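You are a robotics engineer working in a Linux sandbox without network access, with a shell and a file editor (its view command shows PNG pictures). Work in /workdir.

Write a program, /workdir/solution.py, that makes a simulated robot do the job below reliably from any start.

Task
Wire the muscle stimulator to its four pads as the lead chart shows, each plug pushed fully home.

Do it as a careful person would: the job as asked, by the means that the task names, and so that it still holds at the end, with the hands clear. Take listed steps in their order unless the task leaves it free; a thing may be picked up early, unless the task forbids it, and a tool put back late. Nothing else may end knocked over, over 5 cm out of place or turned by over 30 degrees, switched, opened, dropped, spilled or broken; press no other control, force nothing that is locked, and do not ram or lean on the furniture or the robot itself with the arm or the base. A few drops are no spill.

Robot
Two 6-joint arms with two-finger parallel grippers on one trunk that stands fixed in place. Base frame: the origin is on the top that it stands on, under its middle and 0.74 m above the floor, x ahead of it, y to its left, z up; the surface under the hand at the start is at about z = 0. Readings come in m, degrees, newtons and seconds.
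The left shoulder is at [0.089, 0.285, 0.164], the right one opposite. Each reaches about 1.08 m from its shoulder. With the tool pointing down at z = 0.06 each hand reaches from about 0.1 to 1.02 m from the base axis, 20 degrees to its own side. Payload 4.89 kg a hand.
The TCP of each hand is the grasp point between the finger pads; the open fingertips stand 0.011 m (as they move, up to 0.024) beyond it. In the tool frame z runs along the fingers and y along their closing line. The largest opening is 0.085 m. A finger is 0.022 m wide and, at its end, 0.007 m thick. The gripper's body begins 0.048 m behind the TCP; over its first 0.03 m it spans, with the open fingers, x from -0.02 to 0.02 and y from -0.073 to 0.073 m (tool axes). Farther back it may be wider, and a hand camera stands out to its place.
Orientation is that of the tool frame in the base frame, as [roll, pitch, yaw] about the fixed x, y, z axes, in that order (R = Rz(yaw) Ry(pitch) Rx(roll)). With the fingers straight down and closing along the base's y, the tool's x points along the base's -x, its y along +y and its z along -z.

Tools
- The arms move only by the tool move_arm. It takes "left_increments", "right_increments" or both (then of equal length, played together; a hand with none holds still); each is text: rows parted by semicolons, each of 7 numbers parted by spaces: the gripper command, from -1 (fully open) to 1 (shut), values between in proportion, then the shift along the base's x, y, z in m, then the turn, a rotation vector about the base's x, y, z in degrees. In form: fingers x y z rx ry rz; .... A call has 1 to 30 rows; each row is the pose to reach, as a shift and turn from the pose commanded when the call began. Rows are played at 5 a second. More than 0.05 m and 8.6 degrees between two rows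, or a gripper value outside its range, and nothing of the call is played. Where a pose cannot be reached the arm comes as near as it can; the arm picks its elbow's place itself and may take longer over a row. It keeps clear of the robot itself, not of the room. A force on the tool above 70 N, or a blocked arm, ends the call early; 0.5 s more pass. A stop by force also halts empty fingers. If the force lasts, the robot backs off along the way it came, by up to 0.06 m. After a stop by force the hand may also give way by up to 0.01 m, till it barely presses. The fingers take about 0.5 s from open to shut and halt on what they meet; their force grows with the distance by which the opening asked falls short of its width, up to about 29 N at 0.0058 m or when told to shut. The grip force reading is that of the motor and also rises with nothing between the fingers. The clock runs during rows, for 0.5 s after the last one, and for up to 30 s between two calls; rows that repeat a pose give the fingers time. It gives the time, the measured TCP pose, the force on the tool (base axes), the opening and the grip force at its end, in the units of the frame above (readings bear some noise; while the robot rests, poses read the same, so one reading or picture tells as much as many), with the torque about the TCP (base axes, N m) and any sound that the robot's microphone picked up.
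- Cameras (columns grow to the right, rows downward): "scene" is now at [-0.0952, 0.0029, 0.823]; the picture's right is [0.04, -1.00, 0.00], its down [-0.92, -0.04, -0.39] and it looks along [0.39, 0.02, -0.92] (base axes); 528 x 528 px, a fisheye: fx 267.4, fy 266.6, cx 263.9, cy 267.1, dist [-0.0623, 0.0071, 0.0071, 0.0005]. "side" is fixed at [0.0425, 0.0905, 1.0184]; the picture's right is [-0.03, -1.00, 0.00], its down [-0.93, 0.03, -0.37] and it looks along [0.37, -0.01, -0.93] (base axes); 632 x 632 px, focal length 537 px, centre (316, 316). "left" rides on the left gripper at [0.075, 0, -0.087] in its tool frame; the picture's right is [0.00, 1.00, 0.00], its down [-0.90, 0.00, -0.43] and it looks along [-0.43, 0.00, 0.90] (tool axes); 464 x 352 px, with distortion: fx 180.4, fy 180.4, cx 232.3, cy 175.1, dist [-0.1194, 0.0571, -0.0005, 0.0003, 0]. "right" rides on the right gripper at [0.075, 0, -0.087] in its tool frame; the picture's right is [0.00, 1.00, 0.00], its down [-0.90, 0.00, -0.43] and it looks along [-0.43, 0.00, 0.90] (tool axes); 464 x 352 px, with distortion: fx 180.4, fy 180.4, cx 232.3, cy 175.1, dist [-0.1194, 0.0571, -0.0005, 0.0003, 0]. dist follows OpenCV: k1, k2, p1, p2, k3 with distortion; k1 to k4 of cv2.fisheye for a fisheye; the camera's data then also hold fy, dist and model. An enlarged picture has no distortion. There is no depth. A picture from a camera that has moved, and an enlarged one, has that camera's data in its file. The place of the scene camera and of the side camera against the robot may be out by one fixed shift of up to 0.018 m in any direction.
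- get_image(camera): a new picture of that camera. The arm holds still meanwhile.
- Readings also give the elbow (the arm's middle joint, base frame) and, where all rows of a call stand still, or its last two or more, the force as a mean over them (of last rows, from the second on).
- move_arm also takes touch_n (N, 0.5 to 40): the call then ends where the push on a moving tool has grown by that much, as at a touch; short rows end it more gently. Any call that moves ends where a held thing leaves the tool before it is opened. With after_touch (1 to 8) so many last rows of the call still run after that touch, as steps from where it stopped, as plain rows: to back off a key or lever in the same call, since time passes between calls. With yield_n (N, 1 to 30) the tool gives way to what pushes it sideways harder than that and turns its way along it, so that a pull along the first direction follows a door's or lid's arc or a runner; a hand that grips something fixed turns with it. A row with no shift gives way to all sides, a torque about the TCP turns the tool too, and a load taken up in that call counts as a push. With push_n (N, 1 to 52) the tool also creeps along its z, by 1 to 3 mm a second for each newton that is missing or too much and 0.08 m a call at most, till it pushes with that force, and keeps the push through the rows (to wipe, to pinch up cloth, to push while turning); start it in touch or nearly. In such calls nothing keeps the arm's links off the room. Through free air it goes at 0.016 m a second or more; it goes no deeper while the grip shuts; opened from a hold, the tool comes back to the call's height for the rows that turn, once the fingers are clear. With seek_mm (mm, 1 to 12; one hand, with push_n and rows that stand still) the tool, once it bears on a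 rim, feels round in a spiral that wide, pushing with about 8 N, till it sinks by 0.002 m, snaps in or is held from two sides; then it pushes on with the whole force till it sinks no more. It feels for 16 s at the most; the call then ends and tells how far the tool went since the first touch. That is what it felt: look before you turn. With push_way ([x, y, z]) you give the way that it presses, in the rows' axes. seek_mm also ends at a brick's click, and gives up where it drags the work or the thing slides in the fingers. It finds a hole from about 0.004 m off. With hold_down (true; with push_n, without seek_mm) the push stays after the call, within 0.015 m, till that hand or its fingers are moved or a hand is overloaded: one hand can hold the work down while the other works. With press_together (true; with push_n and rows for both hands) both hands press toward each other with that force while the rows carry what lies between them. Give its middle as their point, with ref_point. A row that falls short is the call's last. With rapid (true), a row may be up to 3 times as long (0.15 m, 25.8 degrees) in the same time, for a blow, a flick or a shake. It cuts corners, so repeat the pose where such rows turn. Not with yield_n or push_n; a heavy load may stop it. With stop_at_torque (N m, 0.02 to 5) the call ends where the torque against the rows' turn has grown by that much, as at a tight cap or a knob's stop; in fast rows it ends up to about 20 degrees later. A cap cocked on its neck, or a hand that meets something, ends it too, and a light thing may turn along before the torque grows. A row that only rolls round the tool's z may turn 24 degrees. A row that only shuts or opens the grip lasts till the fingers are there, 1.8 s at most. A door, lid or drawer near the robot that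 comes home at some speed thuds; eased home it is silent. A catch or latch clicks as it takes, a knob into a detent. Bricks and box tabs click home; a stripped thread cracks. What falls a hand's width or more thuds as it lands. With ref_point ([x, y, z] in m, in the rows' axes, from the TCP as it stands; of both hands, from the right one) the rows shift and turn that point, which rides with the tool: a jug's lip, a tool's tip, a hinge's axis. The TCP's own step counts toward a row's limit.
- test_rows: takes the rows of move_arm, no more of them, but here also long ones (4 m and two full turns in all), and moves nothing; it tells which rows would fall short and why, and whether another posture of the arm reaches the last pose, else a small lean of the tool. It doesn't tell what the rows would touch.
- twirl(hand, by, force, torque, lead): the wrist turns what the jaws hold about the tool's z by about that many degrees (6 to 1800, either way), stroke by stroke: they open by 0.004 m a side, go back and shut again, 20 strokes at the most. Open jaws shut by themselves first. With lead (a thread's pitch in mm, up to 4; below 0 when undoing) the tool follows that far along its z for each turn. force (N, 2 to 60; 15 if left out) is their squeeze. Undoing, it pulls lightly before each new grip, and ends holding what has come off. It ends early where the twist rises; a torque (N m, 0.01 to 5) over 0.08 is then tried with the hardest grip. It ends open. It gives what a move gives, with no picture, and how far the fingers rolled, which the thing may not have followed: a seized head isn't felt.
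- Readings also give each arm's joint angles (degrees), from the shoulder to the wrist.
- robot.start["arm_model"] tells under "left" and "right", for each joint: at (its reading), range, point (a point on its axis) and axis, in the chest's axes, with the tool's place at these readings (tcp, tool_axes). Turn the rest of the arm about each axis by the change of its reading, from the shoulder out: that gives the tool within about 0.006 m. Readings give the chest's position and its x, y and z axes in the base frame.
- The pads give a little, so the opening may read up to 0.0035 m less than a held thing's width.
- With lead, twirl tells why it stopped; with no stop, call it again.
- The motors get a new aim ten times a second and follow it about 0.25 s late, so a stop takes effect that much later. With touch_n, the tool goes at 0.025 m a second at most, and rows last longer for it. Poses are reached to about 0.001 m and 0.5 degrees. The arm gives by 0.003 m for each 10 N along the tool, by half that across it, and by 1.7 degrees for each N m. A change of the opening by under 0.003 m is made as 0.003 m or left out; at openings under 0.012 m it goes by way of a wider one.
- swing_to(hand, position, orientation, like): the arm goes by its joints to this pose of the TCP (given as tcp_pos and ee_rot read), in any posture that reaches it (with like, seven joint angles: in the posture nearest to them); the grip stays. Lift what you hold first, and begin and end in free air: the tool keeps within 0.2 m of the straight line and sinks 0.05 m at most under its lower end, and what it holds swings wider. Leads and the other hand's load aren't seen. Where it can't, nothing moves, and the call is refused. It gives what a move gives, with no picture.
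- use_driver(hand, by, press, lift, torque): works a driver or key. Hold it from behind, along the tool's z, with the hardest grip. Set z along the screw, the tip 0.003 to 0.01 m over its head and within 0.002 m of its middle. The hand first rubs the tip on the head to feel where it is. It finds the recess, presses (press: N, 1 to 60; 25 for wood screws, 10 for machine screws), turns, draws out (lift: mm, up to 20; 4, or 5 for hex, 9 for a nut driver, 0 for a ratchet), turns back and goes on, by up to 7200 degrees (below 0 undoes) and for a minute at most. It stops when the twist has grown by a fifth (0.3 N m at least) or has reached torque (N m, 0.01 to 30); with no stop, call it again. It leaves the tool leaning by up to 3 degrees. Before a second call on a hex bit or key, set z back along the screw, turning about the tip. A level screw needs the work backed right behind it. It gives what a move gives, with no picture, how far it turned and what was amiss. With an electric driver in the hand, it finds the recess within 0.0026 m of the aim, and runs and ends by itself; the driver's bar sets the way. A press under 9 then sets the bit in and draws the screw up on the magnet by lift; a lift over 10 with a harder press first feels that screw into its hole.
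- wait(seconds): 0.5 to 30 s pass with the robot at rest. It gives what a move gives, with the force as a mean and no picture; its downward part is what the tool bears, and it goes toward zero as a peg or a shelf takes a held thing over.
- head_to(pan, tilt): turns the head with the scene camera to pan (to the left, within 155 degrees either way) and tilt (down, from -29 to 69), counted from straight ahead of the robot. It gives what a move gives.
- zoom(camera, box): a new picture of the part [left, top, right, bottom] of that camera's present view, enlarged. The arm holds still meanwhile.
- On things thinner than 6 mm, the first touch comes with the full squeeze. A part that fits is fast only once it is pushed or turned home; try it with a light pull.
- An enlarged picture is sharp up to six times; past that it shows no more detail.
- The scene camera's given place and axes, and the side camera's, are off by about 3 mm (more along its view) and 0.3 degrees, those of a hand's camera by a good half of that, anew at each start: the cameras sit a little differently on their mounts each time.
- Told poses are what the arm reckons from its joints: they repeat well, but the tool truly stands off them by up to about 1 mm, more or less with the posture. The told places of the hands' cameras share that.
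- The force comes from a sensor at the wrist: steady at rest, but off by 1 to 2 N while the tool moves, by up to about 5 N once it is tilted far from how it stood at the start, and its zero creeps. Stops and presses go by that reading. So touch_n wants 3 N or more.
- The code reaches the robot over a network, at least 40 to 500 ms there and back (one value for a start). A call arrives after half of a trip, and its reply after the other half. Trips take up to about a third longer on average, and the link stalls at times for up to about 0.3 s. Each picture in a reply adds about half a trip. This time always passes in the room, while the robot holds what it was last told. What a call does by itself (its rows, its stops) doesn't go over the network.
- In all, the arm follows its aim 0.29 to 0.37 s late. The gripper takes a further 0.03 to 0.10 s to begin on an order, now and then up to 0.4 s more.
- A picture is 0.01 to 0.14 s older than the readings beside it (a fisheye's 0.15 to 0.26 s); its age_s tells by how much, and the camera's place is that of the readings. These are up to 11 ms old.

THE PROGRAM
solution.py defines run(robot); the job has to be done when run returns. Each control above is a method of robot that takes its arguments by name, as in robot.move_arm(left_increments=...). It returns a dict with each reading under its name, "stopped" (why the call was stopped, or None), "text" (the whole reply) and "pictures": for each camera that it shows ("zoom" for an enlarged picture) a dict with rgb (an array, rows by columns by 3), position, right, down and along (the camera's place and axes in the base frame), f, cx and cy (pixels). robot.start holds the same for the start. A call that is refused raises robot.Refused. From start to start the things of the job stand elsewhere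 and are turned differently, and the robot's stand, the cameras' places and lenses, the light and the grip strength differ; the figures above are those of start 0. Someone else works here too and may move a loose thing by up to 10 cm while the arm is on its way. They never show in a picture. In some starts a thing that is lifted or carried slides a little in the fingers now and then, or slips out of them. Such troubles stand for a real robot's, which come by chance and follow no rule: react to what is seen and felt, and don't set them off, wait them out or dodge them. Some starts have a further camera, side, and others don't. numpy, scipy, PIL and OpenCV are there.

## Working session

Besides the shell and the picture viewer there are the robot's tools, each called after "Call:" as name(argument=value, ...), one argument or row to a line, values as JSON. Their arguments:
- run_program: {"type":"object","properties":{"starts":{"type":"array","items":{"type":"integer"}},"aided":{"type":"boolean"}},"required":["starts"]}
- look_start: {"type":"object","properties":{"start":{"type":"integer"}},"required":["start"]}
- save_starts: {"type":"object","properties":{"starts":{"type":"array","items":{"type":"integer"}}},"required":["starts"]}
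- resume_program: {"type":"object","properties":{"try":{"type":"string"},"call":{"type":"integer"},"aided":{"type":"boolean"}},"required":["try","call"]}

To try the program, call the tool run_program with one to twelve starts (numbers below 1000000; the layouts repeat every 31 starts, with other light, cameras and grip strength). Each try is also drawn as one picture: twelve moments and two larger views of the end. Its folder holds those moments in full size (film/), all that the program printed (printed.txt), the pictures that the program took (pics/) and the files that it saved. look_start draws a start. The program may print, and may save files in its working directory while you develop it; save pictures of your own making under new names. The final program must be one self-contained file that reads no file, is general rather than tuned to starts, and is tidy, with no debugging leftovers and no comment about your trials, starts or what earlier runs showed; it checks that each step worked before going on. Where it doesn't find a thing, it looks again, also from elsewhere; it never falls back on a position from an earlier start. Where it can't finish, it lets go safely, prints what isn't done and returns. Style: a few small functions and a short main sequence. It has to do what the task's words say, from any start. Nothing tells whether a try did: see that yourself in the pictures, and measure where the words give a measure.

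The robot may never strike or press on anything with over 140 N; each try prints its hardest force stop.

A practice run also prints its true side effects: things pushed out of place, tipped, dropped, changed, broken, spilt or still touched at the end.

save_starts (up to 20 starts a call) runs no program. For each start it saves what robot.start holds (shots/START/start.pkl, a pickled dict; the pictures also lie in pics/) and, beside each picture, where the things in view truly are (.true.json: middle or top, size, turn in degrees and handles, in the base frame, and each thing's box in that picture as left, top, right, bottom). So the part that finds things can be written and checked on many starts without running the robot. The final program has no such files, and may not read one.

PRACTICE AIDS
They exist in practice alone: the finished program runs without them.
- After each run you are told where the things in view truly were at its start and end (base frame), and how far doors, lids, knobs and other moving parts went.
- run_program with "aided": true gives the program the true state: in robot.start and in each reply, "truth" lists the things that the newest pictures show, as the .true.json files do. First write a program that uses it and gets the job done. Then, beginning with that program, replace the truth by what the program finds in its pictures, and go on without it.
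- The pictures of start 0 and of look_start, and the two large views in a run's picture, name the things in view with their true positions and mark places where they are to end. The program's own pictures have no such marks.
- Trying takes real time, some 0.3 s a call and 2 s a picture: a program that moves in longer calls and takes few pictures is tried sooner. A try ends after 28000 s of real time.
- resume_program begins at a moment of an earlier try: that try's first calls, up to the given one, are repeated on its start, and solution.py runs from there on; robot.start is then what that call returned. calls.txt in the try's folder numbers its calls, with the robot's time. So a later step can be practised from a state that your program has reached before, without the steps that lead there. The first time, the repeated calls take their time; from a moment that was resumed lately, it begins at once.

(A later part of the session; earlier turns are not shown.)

Call:
run_program(
  starts=[21,22,23,24,25,26],
)

```text
start 21: the program ran to its end; ended at 1286 s after 520 calls; force stops 1, the hardest at 70 N; side effects: none; picture: runs/048_start21/film.png
truly, at the start (base frame, m): red lead middle [0.289, 0.114, 0.003]; red plug middle [0.15, 0.17, 0.006], turned -103.0 degrees; red plug middle [0.14, 0.124, 0.006], turned -104.0 degrees; blue lead middle [0.376, 0.041, 0.003]; blue plug middle [0.241, -0.018, 0.006], turned -62.0 degrees; blue plug middle [0.263, -0.059, 0.006], turned -56.0 degrees; yellow lead middle [0.514, 0.749, 0.002]; yellow plug middle [0.365, 0.733, 0.006], turned -75.0 degrees; yellow plug middle [0.377, 0.689, 0.006], turned -75.0 degrees; green lead middle [0.452, 0.547, 0.002]; green plug middle [0.326, 0.627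, 0.006], turned -114.0 degrees; green plug middle [0.308, 0.585, 0.006], turned -114.0 degrees; lead chart middle [0.6, 0.191, 0.089], turned -93.0 degrees; muscle stimulator middle [0.319, 0.44, 0.037], turned -86.0 degrees; pad board middle [0.315, 0.203, 0.015], turned -90.0 degrees; clear tube middle [0.345, -0.175, 0.064], turned 180.0 degrees
truly, at the end (base frame, m): red lead middle [0.238, 0.418, 0.036]; red plug middle [0.238, 0.257, 0.04], turned 37.0 degrees; red plug middle [0.302, 0.512, 0.036], turned 80.0 degrees; blue lead middle [0.274, 0.293, 0.05]; blue plug middle [0.295, 0.468, 0.036], turned 79.0 degrees; blue plug middle [0.247, 0.14, 0.04], turned 34.0 degrees; yellow lead middle [0.245, 0.298, 0.059]; yellow plug middle [0.186, 0.183, 0.04], turned 102.0 degrees; yellow plug middle [0.288, 0.425, 0.036], turned -100.0 degrees; green lead middle [0.207, 0.276, 0.028]; green plug middle [0.299, 0.214, 0.04], turned -81.0 degrees; green plug middle [0.281, 0.381, 0.036], turned 81.0 degrees
red lead: the red lead is not where it was
red lead: the red lead is not where it was
red lead: the red lead is not where it was
red lead: there is no room to take it

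start 22: the program ran to its end; ended at 972 s after 464 calls; force stops 0; side effects: none; picture: runs/048_start22/film.png
truly, at the start (base frame, m): red lead middle [0.32, 0.054, 0.002]; red plug middle [0.177, 0.096, 0.006], turned -97.0 degrees; red plug middle [0.171, 0.05, 0.006], turned -97.0 degrees; blue lead middle [0.444, -0.043, 0.002]; blue plug middle [0.295, -0.047, 0.006], turned -80.0 degrees; blue plug middle [0.303, -0.093, 0.006], turned -80.0 degrees; yellow lead middle [0.275, 0.653, 0.003]; yellow plug middle [0.131, 0.629, 0.006], turned -73.0 degrees; yellow plug middle [0.144, 0.584, 0.006], turned -73.0 degrees; green lead middle [0.36, 0.661, 0.002]; green plug middle [0.219, 0.612, 0.006], turned -62.0 degrees; green plug middle [0.24, 0.571, 0.006], turned -62.0 degrees; clear tube middle [0.345, -0.175, 0.064], turned 180.0 degrees; clear tube middle [0.345, -0.235, 0.064], turned 180.0 degrees; yellow ball middle [0.265, -0.175, 0.017], turned 180.0 degrees; pad board middle [0.303, 0.215, 0.014], turned -91.0 degrees
truly, at the end (base frame, m): red lead middle [0.301, 0.378, 0.061]; red plug middle [0.267, 0.26, 0.04], turned -41.0 degrees; red plug middle [0.326, 0.518, 0.036], turned 88.0 degrees; blue lead middle [0.331, 0.324, 0.066]; blue plug middle [0.34, 0.169, 0.04], turned 115.0 degrees; blue plug middle [0.325, 0.474, 0.036], turned -91.0 degrees; yellow lead middle [0.318, 0.301, 0.072]; yellow plug middle [0.266, 0.17, 0.04], turned 114.0 degrees; yellow plug middle [0.323, 0.43, 0.036], turned -90.0 degrees; green lead middle [0.303, 0.363, 0.031]; green plug middle [0.322, 0.386, 0.036], turned 88.0 degrees; green plug middle [0.341, 0.259, 0.04], turned -21.0 degrees

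start 23: the program ran to its end; ended at 893 s after 420 calls; force stops 0; side effects: stim yellow lead is still touched; picture: runs/048_start23/film.png
truly, at the start (base frame, m): red lead middle [0.373, -0.062, 0.002]; red plug middle [0.228, -0.028, 0.006], turned -95.0 degrees; red plug middle [0.224, -0.073, 0.006], turned -95.0 degrees; blue lead middle [0.204, -0.116, 0.002]; blue plug middle [0.064, -0.059, 0.006], turned -96.0 degrees; blue plug middle [0.059, -0.105, 0.006], turned -96.0 degrees; yellow lead middle [0.309, 0.591, 0.003]; yellow plug middle [0.177, 0.663, 0.006], turned -104.0 degrees; yellow plug middle [0.163, 0.619, 0.006], turned -110.0 degrees; green lead middle [0.318, 0.605, 0.004]; green plug middle [0.177, 0.565, 0.006], turned -70.0 degrees; green plug middle [0.189, 0.525, 0.006], turned -71.0 degrees; lead chart middle [0.533, 0.224, 0.089], turned -98.0 degrees; muscle stimulator middle [0.34, 0.343, 0.037], turned -97.0 degrees; clear tube middle [0.295, -0.275, 0.064], turned 180.0 degrees; leaflet middle [0.831, -0.08, 0.133], turned 90.0 degrees
truly, at the end (base frame, m): red lead middle [0.211, 0.31, 0.032]; red plug middle [0.137, 0.238, 0.04], turned -1.0 degrees; red plug middle [0.281, 0.417, 0.036], turned -97.0 degrees; blue lead middle [0.146, 0.257, 0.031]; blue plug middle [0.196, 0.137, 0.04], turned 97.0 degrees; blue plug middle [0.276, 0.373, 0.036], turned -94.0 degrees; yellow lead middle [0.106, 0.293, 0.074]; yellow plug middle [0.123, 0.149, 0.04], turned 58.0 degrees; yellow plug middle [0.271, 0.329, 0.036], turned 83.0 degrees; green lead middle [0.211, 0.334, 0.027]; green plug middle [0.266, 0.286, 0.036], turned 83.0 degrees; green plug middle [0.21, 0.226, 0.04], turned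 -8.0 degrees
yellow lead: the yellow lead is not where it was
yellow lead: another cord lies between the fingers
yellow lead: the yellow lead is not where it was
yellow lead: the yellow lead is not where it was

start 24: the program ran to its end; ended at 1225 s after 595 calls; force stops 0; side effects: none; picture: runs/048_start24/film.png
truly, at the start (base frame, m): red lead middle [0.437, 0.041, 0.002]; red plug middle [0.288, 0.04, 0.006], turned -81.0 degrees; red plug middle [0.295, -0.005, 0.006], turned -81.0 degrees; blue lead middle [0.245, -0.018, 0.002]; blue plug middle [0.099, 0.023, 0.006], turned -72.0 degrees; blue plug middle [0.113, -0.021, 0.006], turned -72.0 degrees; yellow lead middle [0.339, 0.715, 0.003]; yellow plug middle [0.2, 0.751, 0.006], turned -80.0 degrees; yellow plug middle [0.187, 0.695, 0.006], turned -104.0 degrees; green lead middle [0.248, 0.661, 0.002]; green plug middle [0.109, 0.608, 0.006], turned -61.0 degrees; green plug middle [0.131, 0.567, 0.006], turned -61.0 degrees; clear tube middle [0.295, -0.175, 0.064], turned 180.0 degrees; pad board middle [0.235, 0.205, 0.014], turned -82.0 degrees; lead chart middle [0.534, 0.316, 0.089], turned -76.0 degrees; clear tube middle [0.295, -0.235, 0.064], turned 180.0 degrees
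truly, at the end (base frame, m): red lead middle [0.238, 0.366, 0.032]; red plug middle [0.193, 0.245, 0.04], turned 39.0 degrees; red plug middle [0.255, 0.511, 0.036], turned -72.0 degrees; blue lead middle [0.195, 0.287, 0.03]; blue plug middle [0.278, 0.166, 0.04], turned 170.0 degrees; blue plug middle [0.268, 0.469, 0.036], turned -73.0 degrees; yellow lead middle [0.28, 0.279, 0.036]; yellow plug middle [0.28, 0.426, 0.036], turned 106.0 degrees; yellow plug middle [0.205, 0.156, 0.04], turned -68.0 degrees; green lead middle [0.303, 0.288, 0.027]; green plug middle [0.267, 0.255, 0.04], turned 116.0 degrees; green plug middle [0.293, 0.384, 0.036], turned 106.0 degrees
green lead: another cord lies between the fingers
green lead: another cord lies between the fingers
green lead: another cord lies between the fingers
green lead: there is no room to move it
yellow lead: a cord lies across its plug
yellow lead: a cord lies across its plug

start 25: the program ran to its end; ended at 1883 s after 841 calls; force stops 1, the hardest at 70 N; side effects: none; picture: runs/048_start25/film.png
truly, at the start (base frame, m): red lead middle [0.221, 0.016, 0.002]; red plug middle [0.101, 0.104, 0.006], turned -117.0 degrees; red plug middle [0.08, 0.063, 0.006], turned -117.0 degrees; blue lead middle [0.395, -0.06, 0.003]; blue plug middle [0.282, 0.038, 0.006], turned -122.0 degrees; blue plug middle [0.257, -0.001, 0.006], turned -122.0 degrees; yellow lead middle [0.435, 0.794, 0.002]; yellow plug middle [0.288, 0.767, 0.006], turned -71.0 degrees; yellow plug middle [0.302, 0.73, 0.006], turned -76.0 degrees; green lead middle [0.361, 0.691, 0.002]; green plug middle [0.214, 0.716, 0.006], turned -91.0 degrees; green plug middle [0.213, 0.67, 0.006],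 turned -91.0 degrees; clear tube middle [0.295, -0.125, 0.064], turned 180.0 degrees; lead chart middle [0.552, 0.241, 0.089], turned -103.0 degrees; clear tube middle [0.295, -0.185, 0.064], turned 180.0 degrees; clear tube middle [0.295, -0.245, 0.064], turned 180.0 degrees
truly, at the end (base frame, m): red lead middle [0.285, 0.431, 0.056]; red plug middle [0.303, 0.586, 0.036], turned 81.0 degrees; red plug middle [0.211, 0.316, 0.04], turned -21.0 degrees; blue lead middle [0.284, 0.393, 0.053]; blue plug middle [0.295, 0.542, 0.036], turned 82.0 degrees; blue plug middle [0.284, 0.226, 0.04], turned 176.0 degrees; yellow lead middle [0.276, 0.335, 0.051]; yellow plug middle [0.211, 0.226, 0.04], turned 129.0 degrees; yellow plug middle [0.288, 0.499, 0.036], turned 80.0 degrees; green lead middle [0.237, 0.448, 0.031]; green plug middle [0.285, 0.316, 0.04], turned 4.0 degrees; green plug middle [0.28, 0.456, 0.036], turned 80.0 degrees
red lead: the right hand does not bear on the stimulator
red lead: the red plug is not in the fingers
red lead: the muscle stimulator is not where it should be
green lead: the left arm did not get there: None
green lead: the green lead is not where it was
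green lead: the green lead is not where it was
green lead: the green lead is not where it was
green lead: the green lead is not where it was
yellow lead: there is no room to put its plug in
green lead: the green plug is not where it should be

start 26: the program ran to its end; ended at 773 s after 371 calls; force stops 0; side effects: none; picture: runs/048_start26/film.png
truly, at the start (base frame, m): red lead middle [0.464, -0.057, 0.002]; red plug middle [0.315, -0.068, 0.006], turned -77.0 degrees; red plug middle [0.326, -0.113, 0.006], turned -77.0 degrees; blue lead middle [0.246, -0.098, 0.002]; blue plug middle [0.111, -0.042, 0.006], turned -68.0 degrees; blue plug middle [0.128, -0.084, 0.006], turned -68.0 degrees; yellow lead middle [0.259, 0.586, 0.003]; yellow plug middle [0.112, 0.586, 0.006], turned -83.0 degrees; yellow plug middle [0.118, 0.54, 0.006], turned -83.0 degrees; green lead middle [0.349, 0.587, 0.002]; green plug middle [0.205, 0.551, 0.006], turned -67.0 degrees; green plug middle [0.222, 0.509, 0.006], turned -67.0 degrees; lead chart middle [0.559, 0.21, 0.089], turned -98.0 degrees; pad board middle [0.307, 0.115, 0.014], turned -93.0 degrees; muscle stimulator middle [0.323, 0.359, 0.037], turned -63.0 degrees; clear tube middle [0.295, -0.275, 0.064], turned 180.0 degrees
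truly, at the end (base frame, m): red lead middle [0.245, 0.293, 0.024]; red plug middle [0.273, 0.161, 0.04], turned 35.0 degrees; red plug middle [0.274, 0.415, 0.036], turned -69.0 degrees; blue lead middle [0.272, 0.215, 0.058]; blue plug middle [0.343, 0.069, 0.04], turned -176.0 degrees; blue plug middle [0.29, 0.374, 0.036], turned 111.0 degrees; yellow lead middle [0.2, 0.199, 0.031]; yellow plug middle [0.269, 0.071, 0.04], turned -72.0 degrees; yellow plug middle [0.306, 0.333, 0.036], turned 111.0 degrees; green lead middle [0.257, 0.158, 0.036]; green plug middle [0.322, 0.292, 0.036], turned 115.0 degrees; green plug middle [0.347, 0.159, 0.04], turned -149.0 degrees
```

```bash
cd /workdir && ls && wc -l src/*.py && cat src/p0_head.py src/p1_vision.py
```

```text
__pycache__
a.txt
b.txt
br.py
build.sh
cal.py
cal2.py
cb.py
cb2.py
devlib.py
devtail.py
dp.py
e2.py
e3.py
e4.py
e5.py
e6.py
ed.py
fitc.py
fz.py
held.py
hp.py
hw.py
hw2.py
hw_028_start1.pkl
hw_030_start3.pkl
ko.py
ko2.py
ko3.py
ko4.py
ko5.py
lay.pkl
letters.pkl
lg.sh
lt.py
meas.py
mm.py
mont.py
pics
pl.py
plan.py
pm.py
pm2.py
pre.py
q.py
reach.py
rect.py
runs
seat.py
seat2.py
seg.py
seg.sh
shots
sl.py
solution.py
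sq.py
src
src_021
src_022
src_023
src_028
src_030
src_033
src_034
src_035
src_042
src_045
src_046
src_047
src_048
st.py
st1.py
st2.py
st3.py
st4.py
st5.py
start0
sv.py
sw.py
sw2.py
t1.py
t10.py
t11.py
t12.py
t13.py
t14.py
t15.py
t16.py
t2.py
t3.py
t4.py
t5.py
t6.py
t7.py
t8.py
t9.py
tab.py
tb.py
tm.py
tv.py
tv1.py
v
vz.py
wk.sh
zz.py
    88 src/p0_head.py
   375 src/p1_vision.py
   204 src/p2_arm.py
   373 src/p3_scene.py
   513 src/p4_plugs.py
   365 src/p5_cords.py
   143 src/p6_main.py
  2061 total
"""Wire the muscle stimulator to its four pads as the lead chart shows.

The head camera surveys the table and reads the chart. The right hand seats each lead's plugs,
first in the pad, then in the output, aiming with its own camera. A lead that it cannot take
where it lies is carried by its cord to a free place first. Lengths are in m, angles in degrees.
"""
from contextlib import suppress
from dataclasses import dataclass, field
from functools import partial
from itertools import islice, permutations, product

import cv2
import numpy as np
from numpy.lib.stride_tricks import sliding_window_view
from scipy import ndimage
from scipy.optimize import least_squares
from scipy.sparse.csgraph import dijkstra
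from scipy.spatial import cKDTree
from scipy.spatial.distance import cdist
from scipy.spatial.transform import Rotation

X, Y, UP = np.eye(3)

HUES = {'red': -30, 'blue': 113, 'yellow': -80, 'green': -163}
CHROMA = {'red': 0.8, 'blue': 0.75, 'yellow': 0.9, 'green': 0.47}
GLYPHS = {'A': '0698880 0799991 0898992 0995993 2993993 3992994 4991895 5995996 6999997 7972698 8950498',
          'B': '7999871 8997997 8980898 8980897 8998992 8998994 8980898 8980799 9970898 9999996 8999861',
          'C': '0589851 5999996 8981899 8980899 8980344 8980000 8970676 9970898 9981998 6999996 0589851',
          'D': '8898861 8999997 8980899 8980799 8980899 8980898 8980898 8980898 9980898 9999995 9999861'}
LETTER_SPOTS = np.stack(np.meshgrid(np.arange(-23, 24) / 21, np.arange(-26, 27) / 33), -1)

PIN, BODY, PLUG_RADIUS, FILLET, CORD = 0.014, 0.0282, 0.006, 0.001, 0.5
SLEEVE, SLEEVE_RADII = 0.01, (0.004, 0.0028)
BOARD, BOARD_TOP = (-0.075, 0.075, -0.11, 0.11), 0.008
DISC_RADIUS, DISC_TOP, HOLE_RADIUS = 0.0289, 0.01, 0.0023
PADS = np.array([[u, v, 0.028] for u in (0.037, -0.037) for v in (0.045, -0.045)])
CASE, CASE_TOP = (-0.055, 0.055, -0.1, 0.1), 0.074
LABEL, DISPLAY = (-0.02, 0.0435, -0.0878, 0.0878), (-0.0136, 0.0152, -0.0002, 0.08)
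SOCKETS = np.array([[-0.055, v, 0.036] for v in (0.066, 0.022, -0.022, -0.066)])
HOME = 0.002
THINGS = {'pad': 'pad board', 'output': 'muscle stimulator'}
SHAPES = {'pad': (BOARD, BOARD_TOP), 'output': (CASE, CASE_TOP)}


class Trouble(Exception):
    """A step did not work."""


# ---------------------------------------------------------------- geometry

def unit(v):
    return v / np.linalg.norm(v, axis=-1, keepdims=True)


def turn(axis, degrees):
    return Rotation.from_rotvec(np.asarray(axis) * degrees, degrees=True).as_matrix()


def angle_of(R):
    return np.degrees(np.arccos(np.clip((np.trace(R) - 1) / 2, -1, 1)))


def heading(degrees):
    return turn(UP, degrees)[:, 0]


def tilted(pose):
    return turn(UP, pose[3]) @ turn([*pose[4:], 0, 0, 0][:3], 1)


def placed(pose, points):
    """Base-frame places of points of a thing whose pose is (x, y, z, yaw), or that with roll and pitch."""
    return np.asarray(points) @ tilted(pose).T + pose[:3]


def grid(low, high, step):
    """Points (x, y) of a rectangle, x along the rows."""
    return np.stack(np.meshgrid(*(np.arange(a, b + step / 2, step) for a, b in zip(low, high)), indexing='ij'), -1)


def at_height(xy, z):
    return np.concatenate([xy, np.full(np.shape(xy)[:-1] + (1,), z)], -1)


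def inside(u, v, box):
    return (u > box[0]) & (u < box[1]) & (v > box[2]) & (v < box[3])


# ---------------------------------------------------------------- pictures

def project(pic, points):
    """Pixels of base-frame points; the slight distortion of a hand camera is left out."""
    p = np.asarray(points) - pic['position']
    ray = np.stack([p @ pic['right'], p @ pic['down']], -1) / np.maximum(p @ pic['along'], 1e-4)[..., None]
    if pic.get('model') == 'fisheye':
        r = np.linalg.norm(ray, axis=-1, keepdims=True) + 1e-9
        ray *= np.arctan(r) * np.polyval([*pic['dist'][::-1], 1], np.arctan(r) ** 2) / r
    return ray * pic['f'] + [pic['cx'], pic['cy']]


def sample(image, pixels):
    return cv2.remap(np.float32(image), np.float32(pixels), None, cv2.INTER_LINEAR, borderMode=cv2.BORDER_REPLICATE)


def log_colours(pic):
    """The picture in logarithms, with its exposure and colour cast taken out."""
    rgb = np.float32(pic['rgb'])
    white = np.median(rgb[rgb.sum(-1) >= np.median(rgb.sum(-1))], 0)
    return np.log((rgb / (white + 1) + 0.08) / 1.08)


def top_view(pics, points):
    """The colours that the pictures show at a grid of points; neutral where none shows them."""
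    total, weights = 0, 1e-6
    for pic in pics:
        pixels = project(pic, points)
        margin = np.minimum(pixels, np.array(pic['rgb'].shape[1::-1]) - 1 - pixels).min(-1, keepdims=True)
        weight = np.clip(margin / 25, 0, 1) * (pic['f'] / 500) ** 4
        total, weights = total + weight * sample(log_colours(pic), pixels), weights + weight
    return np.float32(total / weights)


def tint(log, colour):
    """About 1 where the picture has this lead's colour, 0 where it is grey or of another colour."""
    red, green, blue = np.moveaxis(log, -1, 0)
    chroma = (red - green + 1.155j * (blue - (red + green) / 2)) * np.exp(-1j * np.radians(HUES[colour]))
    return np.float32(np.maximum(chroma.real - 2.5 * np.maximum(abs(chroma.imag) - 0.15 * chroma.real, 0), 0)
                      / CHROMA[colour])


def disc(diameter, step):
    return cv2.getStructuringElement(cv2.MORPH_ELLIPSE, (int(diameter / step) | 1,) * 2)


def contrast(log, step):
    """Local contrast, limited so that print under glare counts as much as any."""
    grey = cv2.GaussianBlur(log[..., 0], (0, 0), 0.001 / step)
    return np.tanh((grey - cv2.GaussianBlur(grey, (0, 0), 0.004 / step)) / 0.04)


def balanced(*zones):
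    """A template from (zone, weight) pairs: the weighted sum of the image's means over the zones."""
    return sum(weight * zone / zone.sum() for zone, weight in zones)


def plug_template(u, v):
    half = BODY / 2
    return balanced((inside(u, v, (-half, half, -0.005, 0.005)), 0.8),
                    (inside(u, v, (-half - 0.016, -half, -0.002, 0.002)), 0.2),
                    (inside(u, abs(v), (-half, half, 0.007, 0.011)), -0.5),
                    (inside(u, abs(v), (-half - 0.01, -half - 0.001, 0.0045, 0.008)), -0.25),
                    (inside(u, v, (half + 0.001, half + 0.009, -0.006, 0.006)), -0.5))


def cord_template(u, v):
    return balanced((inside(u, v, (-0.01, 0.01, -0.0014, 0.0014)), 1),
                    (inside(u, abs(v), (-0.012, 0.012, 0.004, 0.009)), -2.5))


def board_template(u, v):
    r = np.hypot(abs(u) - PADS[0, 0], abs(v) - PADS[0, 1]) - DISC_RADIUS
    return balanced(((r > 0) & (r < 0.006), 0.5), ((r < 0) & (r > -0.006), -0.5))


def case_template(u, v):
    def rim(box, near, far):
        grow = np.array([-1, 1, -1, 1])
        return inside(u, v, box + far * grow) & ~inside(u, v, box + near * grow)
    return sum(balanced((rim(box, -0.004, 0), weight), (rim(box, 0, 0.004), -weight))
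               for box, weight in ((CASE, 0.15), (LABEL, -0.2), (DISPLAY, 0.15)))


def match(image, step, template, reach, yaws, slant=(0, 0)):
    """For each pixel, the best score of the template over these turns, and that turn.

    A round thing looks wider from the side; slant is how far the line of sight runs for each metre that it falls.
    """
    offsets, scores = grid([-round(reach / step) * step] * 2, [round(reach / step) * step] * 2, step), []
    for yaw in yaws:
        along, across = turn(UP, yaw)[:2, :2].T
        kernel = template(offsets @ along, offsets @ across / np.hypot(1, across @ slant))
        scores.append(cv2.filter2D(np.float32(image), -1, np.float32(kernel), borderType=cv2.BORDER_CONSTANT))
    return np.max(scores, 0), np.asarray(yaws)[np.argmax(scores, 0)]


def peaks(score, yaw, xy, least, apart):
    """Poses (x, y, 0, yaw) at the score's peaks, the best first."""
    score, found = score.copy(), []
    while score.max() > least:
        best = np.unravel_index(score.argmax(), score.shape)
        found.append(np.array([*xy[best], 0, yaw[best]]))
        score[np.linalg.norm(xy - xy[best], axis=-1) < apart] = 0
    return found


def find_flat(pics, end, low, high, yaws, least):
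    """Pose of the thing that takes this end of the leads, within a rectangle, or None."""
    template, z = (board_template, BOARD_TOP) if end == 'pad' else (case_template, CASE_TOP)
    step = 0.002
    xy = grid(np.subtract(low, 0.1), np.add(high, 0.1), step)
    score, yaw = match(contrast(top_view(pics, at_height(xy, z)), step), step, template, 0.11, yaws)
    DEBUG.append((end, round(score.max(), 2)))
    return next(iter(peaks(score, yaw, xy, least, 9)), None)


def lead_mask(log, colour, step):
    """Soft mask of a colour, cut at half of its local strength so that shade and blur do not matter."""
    strength = cv2.morphologyEx(tint(log, colour), cv2.MORPH_CLOSE, disc(0.003, step))
    nearby = cv2.dilate(strength, disc(0.009, step))
    mask = np.clip((strength / np.maximum(nearby, 0.45) - 0.35) / 0.3, 0, 1) * (nearby > 0.38)
    bulky = cv2.morphologyEx(np.uint8(strength > 0.25), cv2.MORPH_OPEN, disc(0.032, step))
    return mask * (1 - cv2.dilate(bulky, disc(0.012, step)))


def find_plugs(mask, xy, step, yaws, slant=(0, 0), least=0.6):
    """Poses of the plugs that lie in a mask: the middle of the body, and the way the pin points."""
    thick = cv2.morphologyEx(mask, cv2.MORPH_OPEN, disc(0.007 * np.hypot(1, np.hypot(*slant)), step))
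    score, yaw = match((mask + thick) / 2, step, plug_template, 0.033, yaws, slant)
    return peaks(score * (score == cv2.dilate(score, disc(0.02, step))), yaw, xy, least, 0.01)


def find_cord(mask, xy, step, yaws, apart):
    """Poses along a cord, wherever it runs with none of its own colour close by."""
    score, yaw = match(mask, step, cord_template, 0.016, yaws)
    return peaks(score, yaw, xy, 0.4, apart)


# ---------------------------------------------------------------- reading

def letter_misfits(patch):
    """How unlike each of the letters a patch of a picture is, leaving out what a cord covers."""
    grey = np.exp(patch.mean(-1))
    grey[ndimage.maximum_filter(np.max([tint(patch, colour) for colour in HUES], 0), 3) > 0.4] = np.nan
    dark, light = np.nanpercentile(grey, [5, 70])
    windows = sliding_window_view(np.clip((light - grey) / (light - dark + 1e-3), 0, 1), (39, 27))
    glyphs = [np.float32([list(row) for row in rows.split()]) / 9 for rows in GLYPHS.values()]
    return [np.nanmean((windows - ndimage.gaussian_filter(np.pad(np.kron(glyph, np.ones((3, 3))), 3), 1)) ** 2, (2, 3)).min()
            for glyph in glyphs]


def read_letters(patches):
    """The letters A to D, one in each of four patches."""
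    misfits = np.array([letter_misfits(patch) for patch in patches])
    (best, order), (second, _) = sorted((misfits[range(4), order].sum(), order) for order in permutations(range(4)))[:2]
    DEBUG.append(('letters', order, round(best, 3), round(second - best, 3)))
    if not best < min(0.4, second - 0.004):
        raise Trouble('the letters are not legible')
    return [list(GLYPHS)[k] for k in order]


def find_bars(pic):
    """The chart's coloured bars from the top down, each as (colour, left end, right end) in pixels."""
    log, choices = log_colours(pic), []
    for colour in HUES:
        parts, _ = ndimage.label(tint(log, colour) > 0.4)
        choices.append([])
        for part in np.flatnonzero(np.bincount(parts.ravel())[1:] > 100) + 1:
            pixels = np.argwhere(parts == part)[:, ::-1]
            middle = pixels.mean(0)
            _, spread, (way, _) = np.linalg.svd(pixels - middle, full_matrices=False)
            if spread[1] < 0.12 * spread[0] and abs(way[0]) > 0.6:
                along = (pixels - middle) @ way * np.sign(way[0])
                choices[-1].append((colour, *(middle + way * np.sign(way[0]) * t for t in (along.min(), along.max()))))
    for bars in product(*choices):
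        left, right = np.array([bar[1:] for bar in bars]).swapaxes(0, 1)
        length = np.linalg.norm(right - left, axis=1).mean()
        if np.ptp(right - left, axis=0).max() < 0.25 * length and np.ptp(left, axis=0).max() < 0.8 * length:
            return sorted(bars, key=lambda bar: bar[2][1])
    raise Trouble('the lead chart is not in view')


def chart_sheet(bars):
    """The map from (share of a bar's length, line) on the chart to pixels."""
    ends = [(side, row) for row in range(4) for side in (0, 1)]
    return cv2.findHomography(np.float32(ends), np.float32([end for bar in bars for end in bar[1:]]))[0]


def read_chart(pic):
    """(colour, pad letter) for the outputs 1 to 4."""
    bars = find_bars(pic)
    sheet, spots = chart_sheet(bars), LETTER_SPOTS * [0.081, 0.81] + [1.139, -0.145]
    letters = read_letters([sample(log_colours(pic), cv2.perspectiveTransform(spots + [0, row], sheet)) for row in range(4)])
    return [(bar[0], letter) for bar, letter in zip(bars, letters)]


def read_pads(pic, board):
    """The letter beside each of the board's pads."""
    spots = LETTER_SPOTS[..., ::-1] * [-0.03, -0.015]
    return read_letters([top_view([pic], placed(board, at_height(spots + [u, 2.03 * v], BOARD_TOP))) for u, v, _ in PADS])


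# ---------------------------------------------------------------- fitting outlines

def fit_edges(pic, image, outline, guess, spread, reaches, least):
    """Adjust the parameters of an outline till it lies on the image's edges; also gives the share that does.

    outline(p) gives points on the edges, and for each a step toward the side where the image is higher.
    """
    p, image = np.array(guess, float), cv2.GaussianBlur(np.float32(image), (0, 0), 0.8)
    for reach in reaches:
        points, uphill = outline(p)
        pixels = project(pic, points)
        along = project(pic, points + 1e-4 * uphill[:, 1]) - pixels
        normal = unit(along[:, ::-1] * [1, -1])
        normal *= np.sign(((project(pic, points + 1e-4 * uphill[:, 0]) - pixels) * normal).sum(1))[:, None]
        offsets = np.arange(-reach - 1, reach + 1.1, 0.25)
        profile = sample(image, pixels[:, None] + offsets[:, None] * normal[:, None])
        slope, offsets = (profile[:, 8:] - profile[:, :-8]) / 2, offsets[4:-4]
        steep = slope.max(1, keepdims=True)
        weight = np.maximum(slope - 0.6 * steep, 0) * (abs(offsets - offsets[slope.argmax(1), None]) < 3) + 1e-12
        edge = (weight * offsets).sum(1) / weight.sum(1)
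        shown = ((pixels > 3) & (pixels < np.array(image.shape[::-1]) - 4)).all(1)
        used = shown & (steep[:, 0] > least) & (abs(edge) < reach - 0.5)

        def misses(q):
            return (((project(pic, outline(q)[0]) - pixels) * normal).sum(1) - edge)[used] / max(reach / 6, 0.5)

        def costs(q):
            miss = misses(q)
            return np.r_[np.sign(miss) * np.sqrt(np.log1p(miss ** 2)), (q - guess) / spread]
        p = least_squares(costs, p, x_scale=spread, xtol=1e-4, ftol=1e-4).x
    return p, (abs(misses(p)) < 2).sum() / max(shown.sum(), 40)


def ring(middle, radius, count):
    """A level circle's points, with the outward and the running direction at each."""
    out = np.array([heading(a) for a in np.linspace(0, 360, count, endpoint=False)])
    return middle + radius * out, np.stack([out, np.cross(UP, out)], 1)


def frame_edges(box, z, sign):
    """A level rectangle's points, with the outward (or inward) and the running direction at each."""
    corners = np.array([[box[0], box[2], z], [box[1], box[2], z], [box[1], box[3], z], [box[0], box[3], z]])
    sides = [(np.linspace(a, b, 24)[2:-2], unit(b - a)) for a, b in zip(corners, np.roll(corners, -1, 0))]
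    return (np.vstack([points for points, _ in sides]),
            np.vstack([np.tile([sign * np.cross(way, UP), way], (20, 1, 1)) for _, way in sides]))


def joined(parts):
    return tuple(np.concatenate(part) for part in zip(*parts))


def flat_edges(end, eye):
    """The sharp edges of the board or the stimulator seen from a point, all in its own frame."""
    if end == 'output':
        return joined([frame_edges(LABEL, CASE_TOP, 1), frame_edges(DISPLAY, CASE_TOP, -1)])
    points, steps = joined([ring([*pad[:2], DISC_TOP], DISC_RADIUS, 40) for pad in PADS])
    points[((eye - points) * steps[:, 0]).sum(1) > 0, 2] = BOARD_TOP
    return joined([(points, steps)] + [ring(pad, HOLE_RADIUS, 16) for pad in PADS])


def fit_flat(pic, end, pose):
    """Exact pose (x, y, z, yaw, roll, pitch) of the board or the stimulator in a picture."""
    points, steps = flat_edges(end, (pic['position'] - pose[:3]) @ turn(UP, pose[3]))
    fitted, share = fit_edges(pic, np.exp(log_colours(pic)[..., 0]), lambda p: (placed(p, points), steps @ tilted(p).T),
                              np.r_[pose[:4], 0, 0], np.array([0.01, 0.01, 0.003, 5, 0.3, 0.3]), (12, 6, 3, 3), 0.01)
    DEBUG.append(('flat', round(share, 2), fitted))
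    if share < 0.3:
        raise Trouble(f'the {THINGS[end]} is not where it should be')
    return fitted


def plug_axes(axis, toward):
    """Columns: the way of the pin, the side, and the way across that lies nearest to the given one."""
    side = unit(np.cross(toward, axis))
    return np.c_[axis, side, np.cross(axis, side)]


def plug_edges(eye, middle, axis, swell):
    """The outline of a plug seen from a point: the sides of its body and its sleeve, and the body's rims."""
    _, side, facing = plug_axes(axis, eye - middle).T
    profile = np.vstack([np.linspace((BODY / 2 - 0.001, PLUG_RADIUS), (0.002 - BODY / 2, PLUG_RADIUS), 16),
                         np.linspace((-BODY / 2, SLEEVE_RADII[0]), (-BODY / 2 - SLEEVE, SLEEVE_RADII[1]), 12)[5:-1]])
    along, radius, parts = profile[:, :1], profile[:, 1:], []
    grazing = radius / ((eye - middle) @ facing)
    for hand in (side, -side):
        out = grazing * facing + np.sqrt(1 - grazing ** 2) * hand
        parts.append((middle + along * axis + (radius + swell) * out, [[-normal, axis] for normal in out]))
        for way, fillet, angles in ((axis, 0, range(26, 66, 3)), (-axis, FILLET, range(52, 74, 2))):
            half = -facing if (eye - middle) @ way > BODY / 2 else facing
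            cos, sin = np.cos(np.radians(angles))[:, None], np.sin(np.radians(angles))[:, None]
            core = middle + (BODY / 2 - fillet) * way + (PLUG_RADIUS - fillet) * (cos * half + sin * hand)
            normal = unit(np.cross(cos * hand - sin * half, eye - core))
            normal *= np.sign(normal @ way)[:, None]
            parts.append((core + (fillet + swell) * normal, np.stack([-normal, cos * hand - sin * half], 1)))
    return joined(parts)


def chroma(pic, colour):
    """How much of this colour the picture has, in a measure that blur leaves edges in place in."""
    red, green, blue = np.moveaxis(np.exp(log_colours(pic)), -1, 0)
    amount = ((red - green + 1.155j * (blue - (red + green) / 2)) * np.exp(-1j * np.radians(HUES[colour]))).real
    return amount / np.percentile(amount, 98)


def fit_plug(pic, colour, middle, axis, spread):
    """Exact middle and axis of a plug; spread is how far it may be off: along, aside, in depth, pitch and heading."""
    axes = plug_axes(axis, pic['position'] - middle)

    def pose(p):
        return middle + axes @ p[:3], turn(axes[:, 1:] @ p[3:5], 1) @ axis
    fitted, share = fit_edges(pic, chroma(pic, colour), lambda p: plug_edges(pic['position'], *pose(p), p[5]),
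                              np.zeros(6), np.r_[spread, 0.0001], (24, 10, 4, 3), 0.02)
    DEBUG.append(('plug', round(float(share), 2), fitted * [1e3, 1e3, 1e3, 1, 1, 1e3]))
    if share < 0.35:
        raise Trouble(f'the {colour} plug is not where it should be')
    return pose(fitted)


def seat_gap(pic, colour, hole, way):
    """How far the plug in a hole stands out from home, or None if no plug of this colour is seen there."""
    _, side, facing = plug_axes(way, pic['position'] - hole).T
    step, flank = 0.00025, 0.0046
    out = np.arange(-0.03, 0.07, step)
    lines = hole - out[:, None] * way + np.array([[-flank], [flank]])[..., None] * side
    log = sample(log_colours(pic), project(pic, lines))
    hidden = np.clip(np.max([tint(log, other) for other in HUES if other != colour], 0) / 0.3 - 0.5, 0, 1)
    seen = 1.02 - ndimage.maximum_filter1d(hidden, 9)
    flanks, seen = (np.clip(tint(log, colour) / 0.6, 0, 1) * seen).sum(0), seen.sum(0)
    slant = abs((pic['position'] - hole) @ way / ((pic['position'] - hole) @ facing))
    half, gaps = BODY / 2 + slant * np.sqrt(PLUG_RADIUS ** 2 - flank ** 2), np.arange(-0.003, PIN, step)
    beyond = abs(out - BODY / 2 - gaps[:, None]) - half
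    zones = (beyond < 0, 0.5), (abs(beyond + 0.002) < 0.002, 0.5), (abs(beyond - 0.002) < 0.002, -1)
    scores = sum(weight * (zone @ flanks) / (zone @ seen) for zone, weight in zones)
    DEBUG.append(('seat', colour, round(float(scores.max()), 2), round(float(gaps[scores.argmax()] * 1e3), 1), round(float(scores[gaps < 0.0012].max()), 2)))
    best = np.argmax(scores + 0.13 * (gaps < HOME - 0.0007))
    return gaps[best] if scores.max() > 0.33 + 14 * max(gaps[best], 0) else None


def plug_before(pic, colour, hole, way):
    """Whether something of this colour, and as thick as a plug, shows before a hole."""
    step, side = 0.0004, plug_axes(way, pic['position'] - hole)[:, 1]
    out, aside = np.moveaxis(grid((0, -0.016), (0.045, 0.016), step), -1, 0)
    mask = np.uint8(tint(top_view([pic], hole - out[..., None] * way + aside[..., None] * side), colour) > 0.35)
    core = cv2.erode(cv2.morphologyEx(mask, cv2.MORPH_CLOSE, disc(0.002, step)), disc(0.007, step))
    return core[inside(out, aside, (0.01, 0.036, -0.004, 0.004))].any()


def cord_beside(pic, middle, axis, colours, along, aside):
    """Whether a cord of one of these colours runs beside a lying lead, within these bounds along it and to either side."""
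    step = 0.0003
    u, v = np.moveaxis(grid((along[0], -aside[1]), (along[1], aside[1]), step), -1, 0)
    view = top_view([pic], middle + u[..., None] * unit(axis * [1, 1, 0]) + v[..., None] * unit(np.cross(UP, axis)))
    return ((np.max([tint(view, colour) for colour in colours], 0) > 0.4) & (abs(v) >= aside[0])).sum() * step ** 2 > 1.2e-5


def finger_middle(pic, pose, opening, reach):
    """Where along the tool's y, within this reach of the TCP, the picture shows the middle between the two pads."""
    step = 0.00005
    half = round((opening / 2 + 0.009 + reach) / step)
    y, z = np.meshgrid(np.arange(-half, half + 1) * step, np.linspace(-0.008, 0.018, 27))
    faces = sample(log_colours(pic).mean(-1), project(pic, pose[0] + np.dstack([0 * y + PAD_HALF, y, z]) @ pose[1].T))
    edges = np.sqrt(abs(ndimage.gaussian_filter1d(faces.mean(0), 3, order=1)))
    edges -= ndimage.gaussian_filter1d(edges, 20)
    shifts = np.arange(-round(reach / step), round(reach / step) + 1)
    pad = np.arange(round((opening / 2 - 0.0003) / step), round((opening / 2 + 0.0085) / step))
    middles = half + shifts[:, None]
    return shifts[(edges[middles + pad] * edges[middles - pad]).sum(1).argmax()] * step


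DEBUG = []
```

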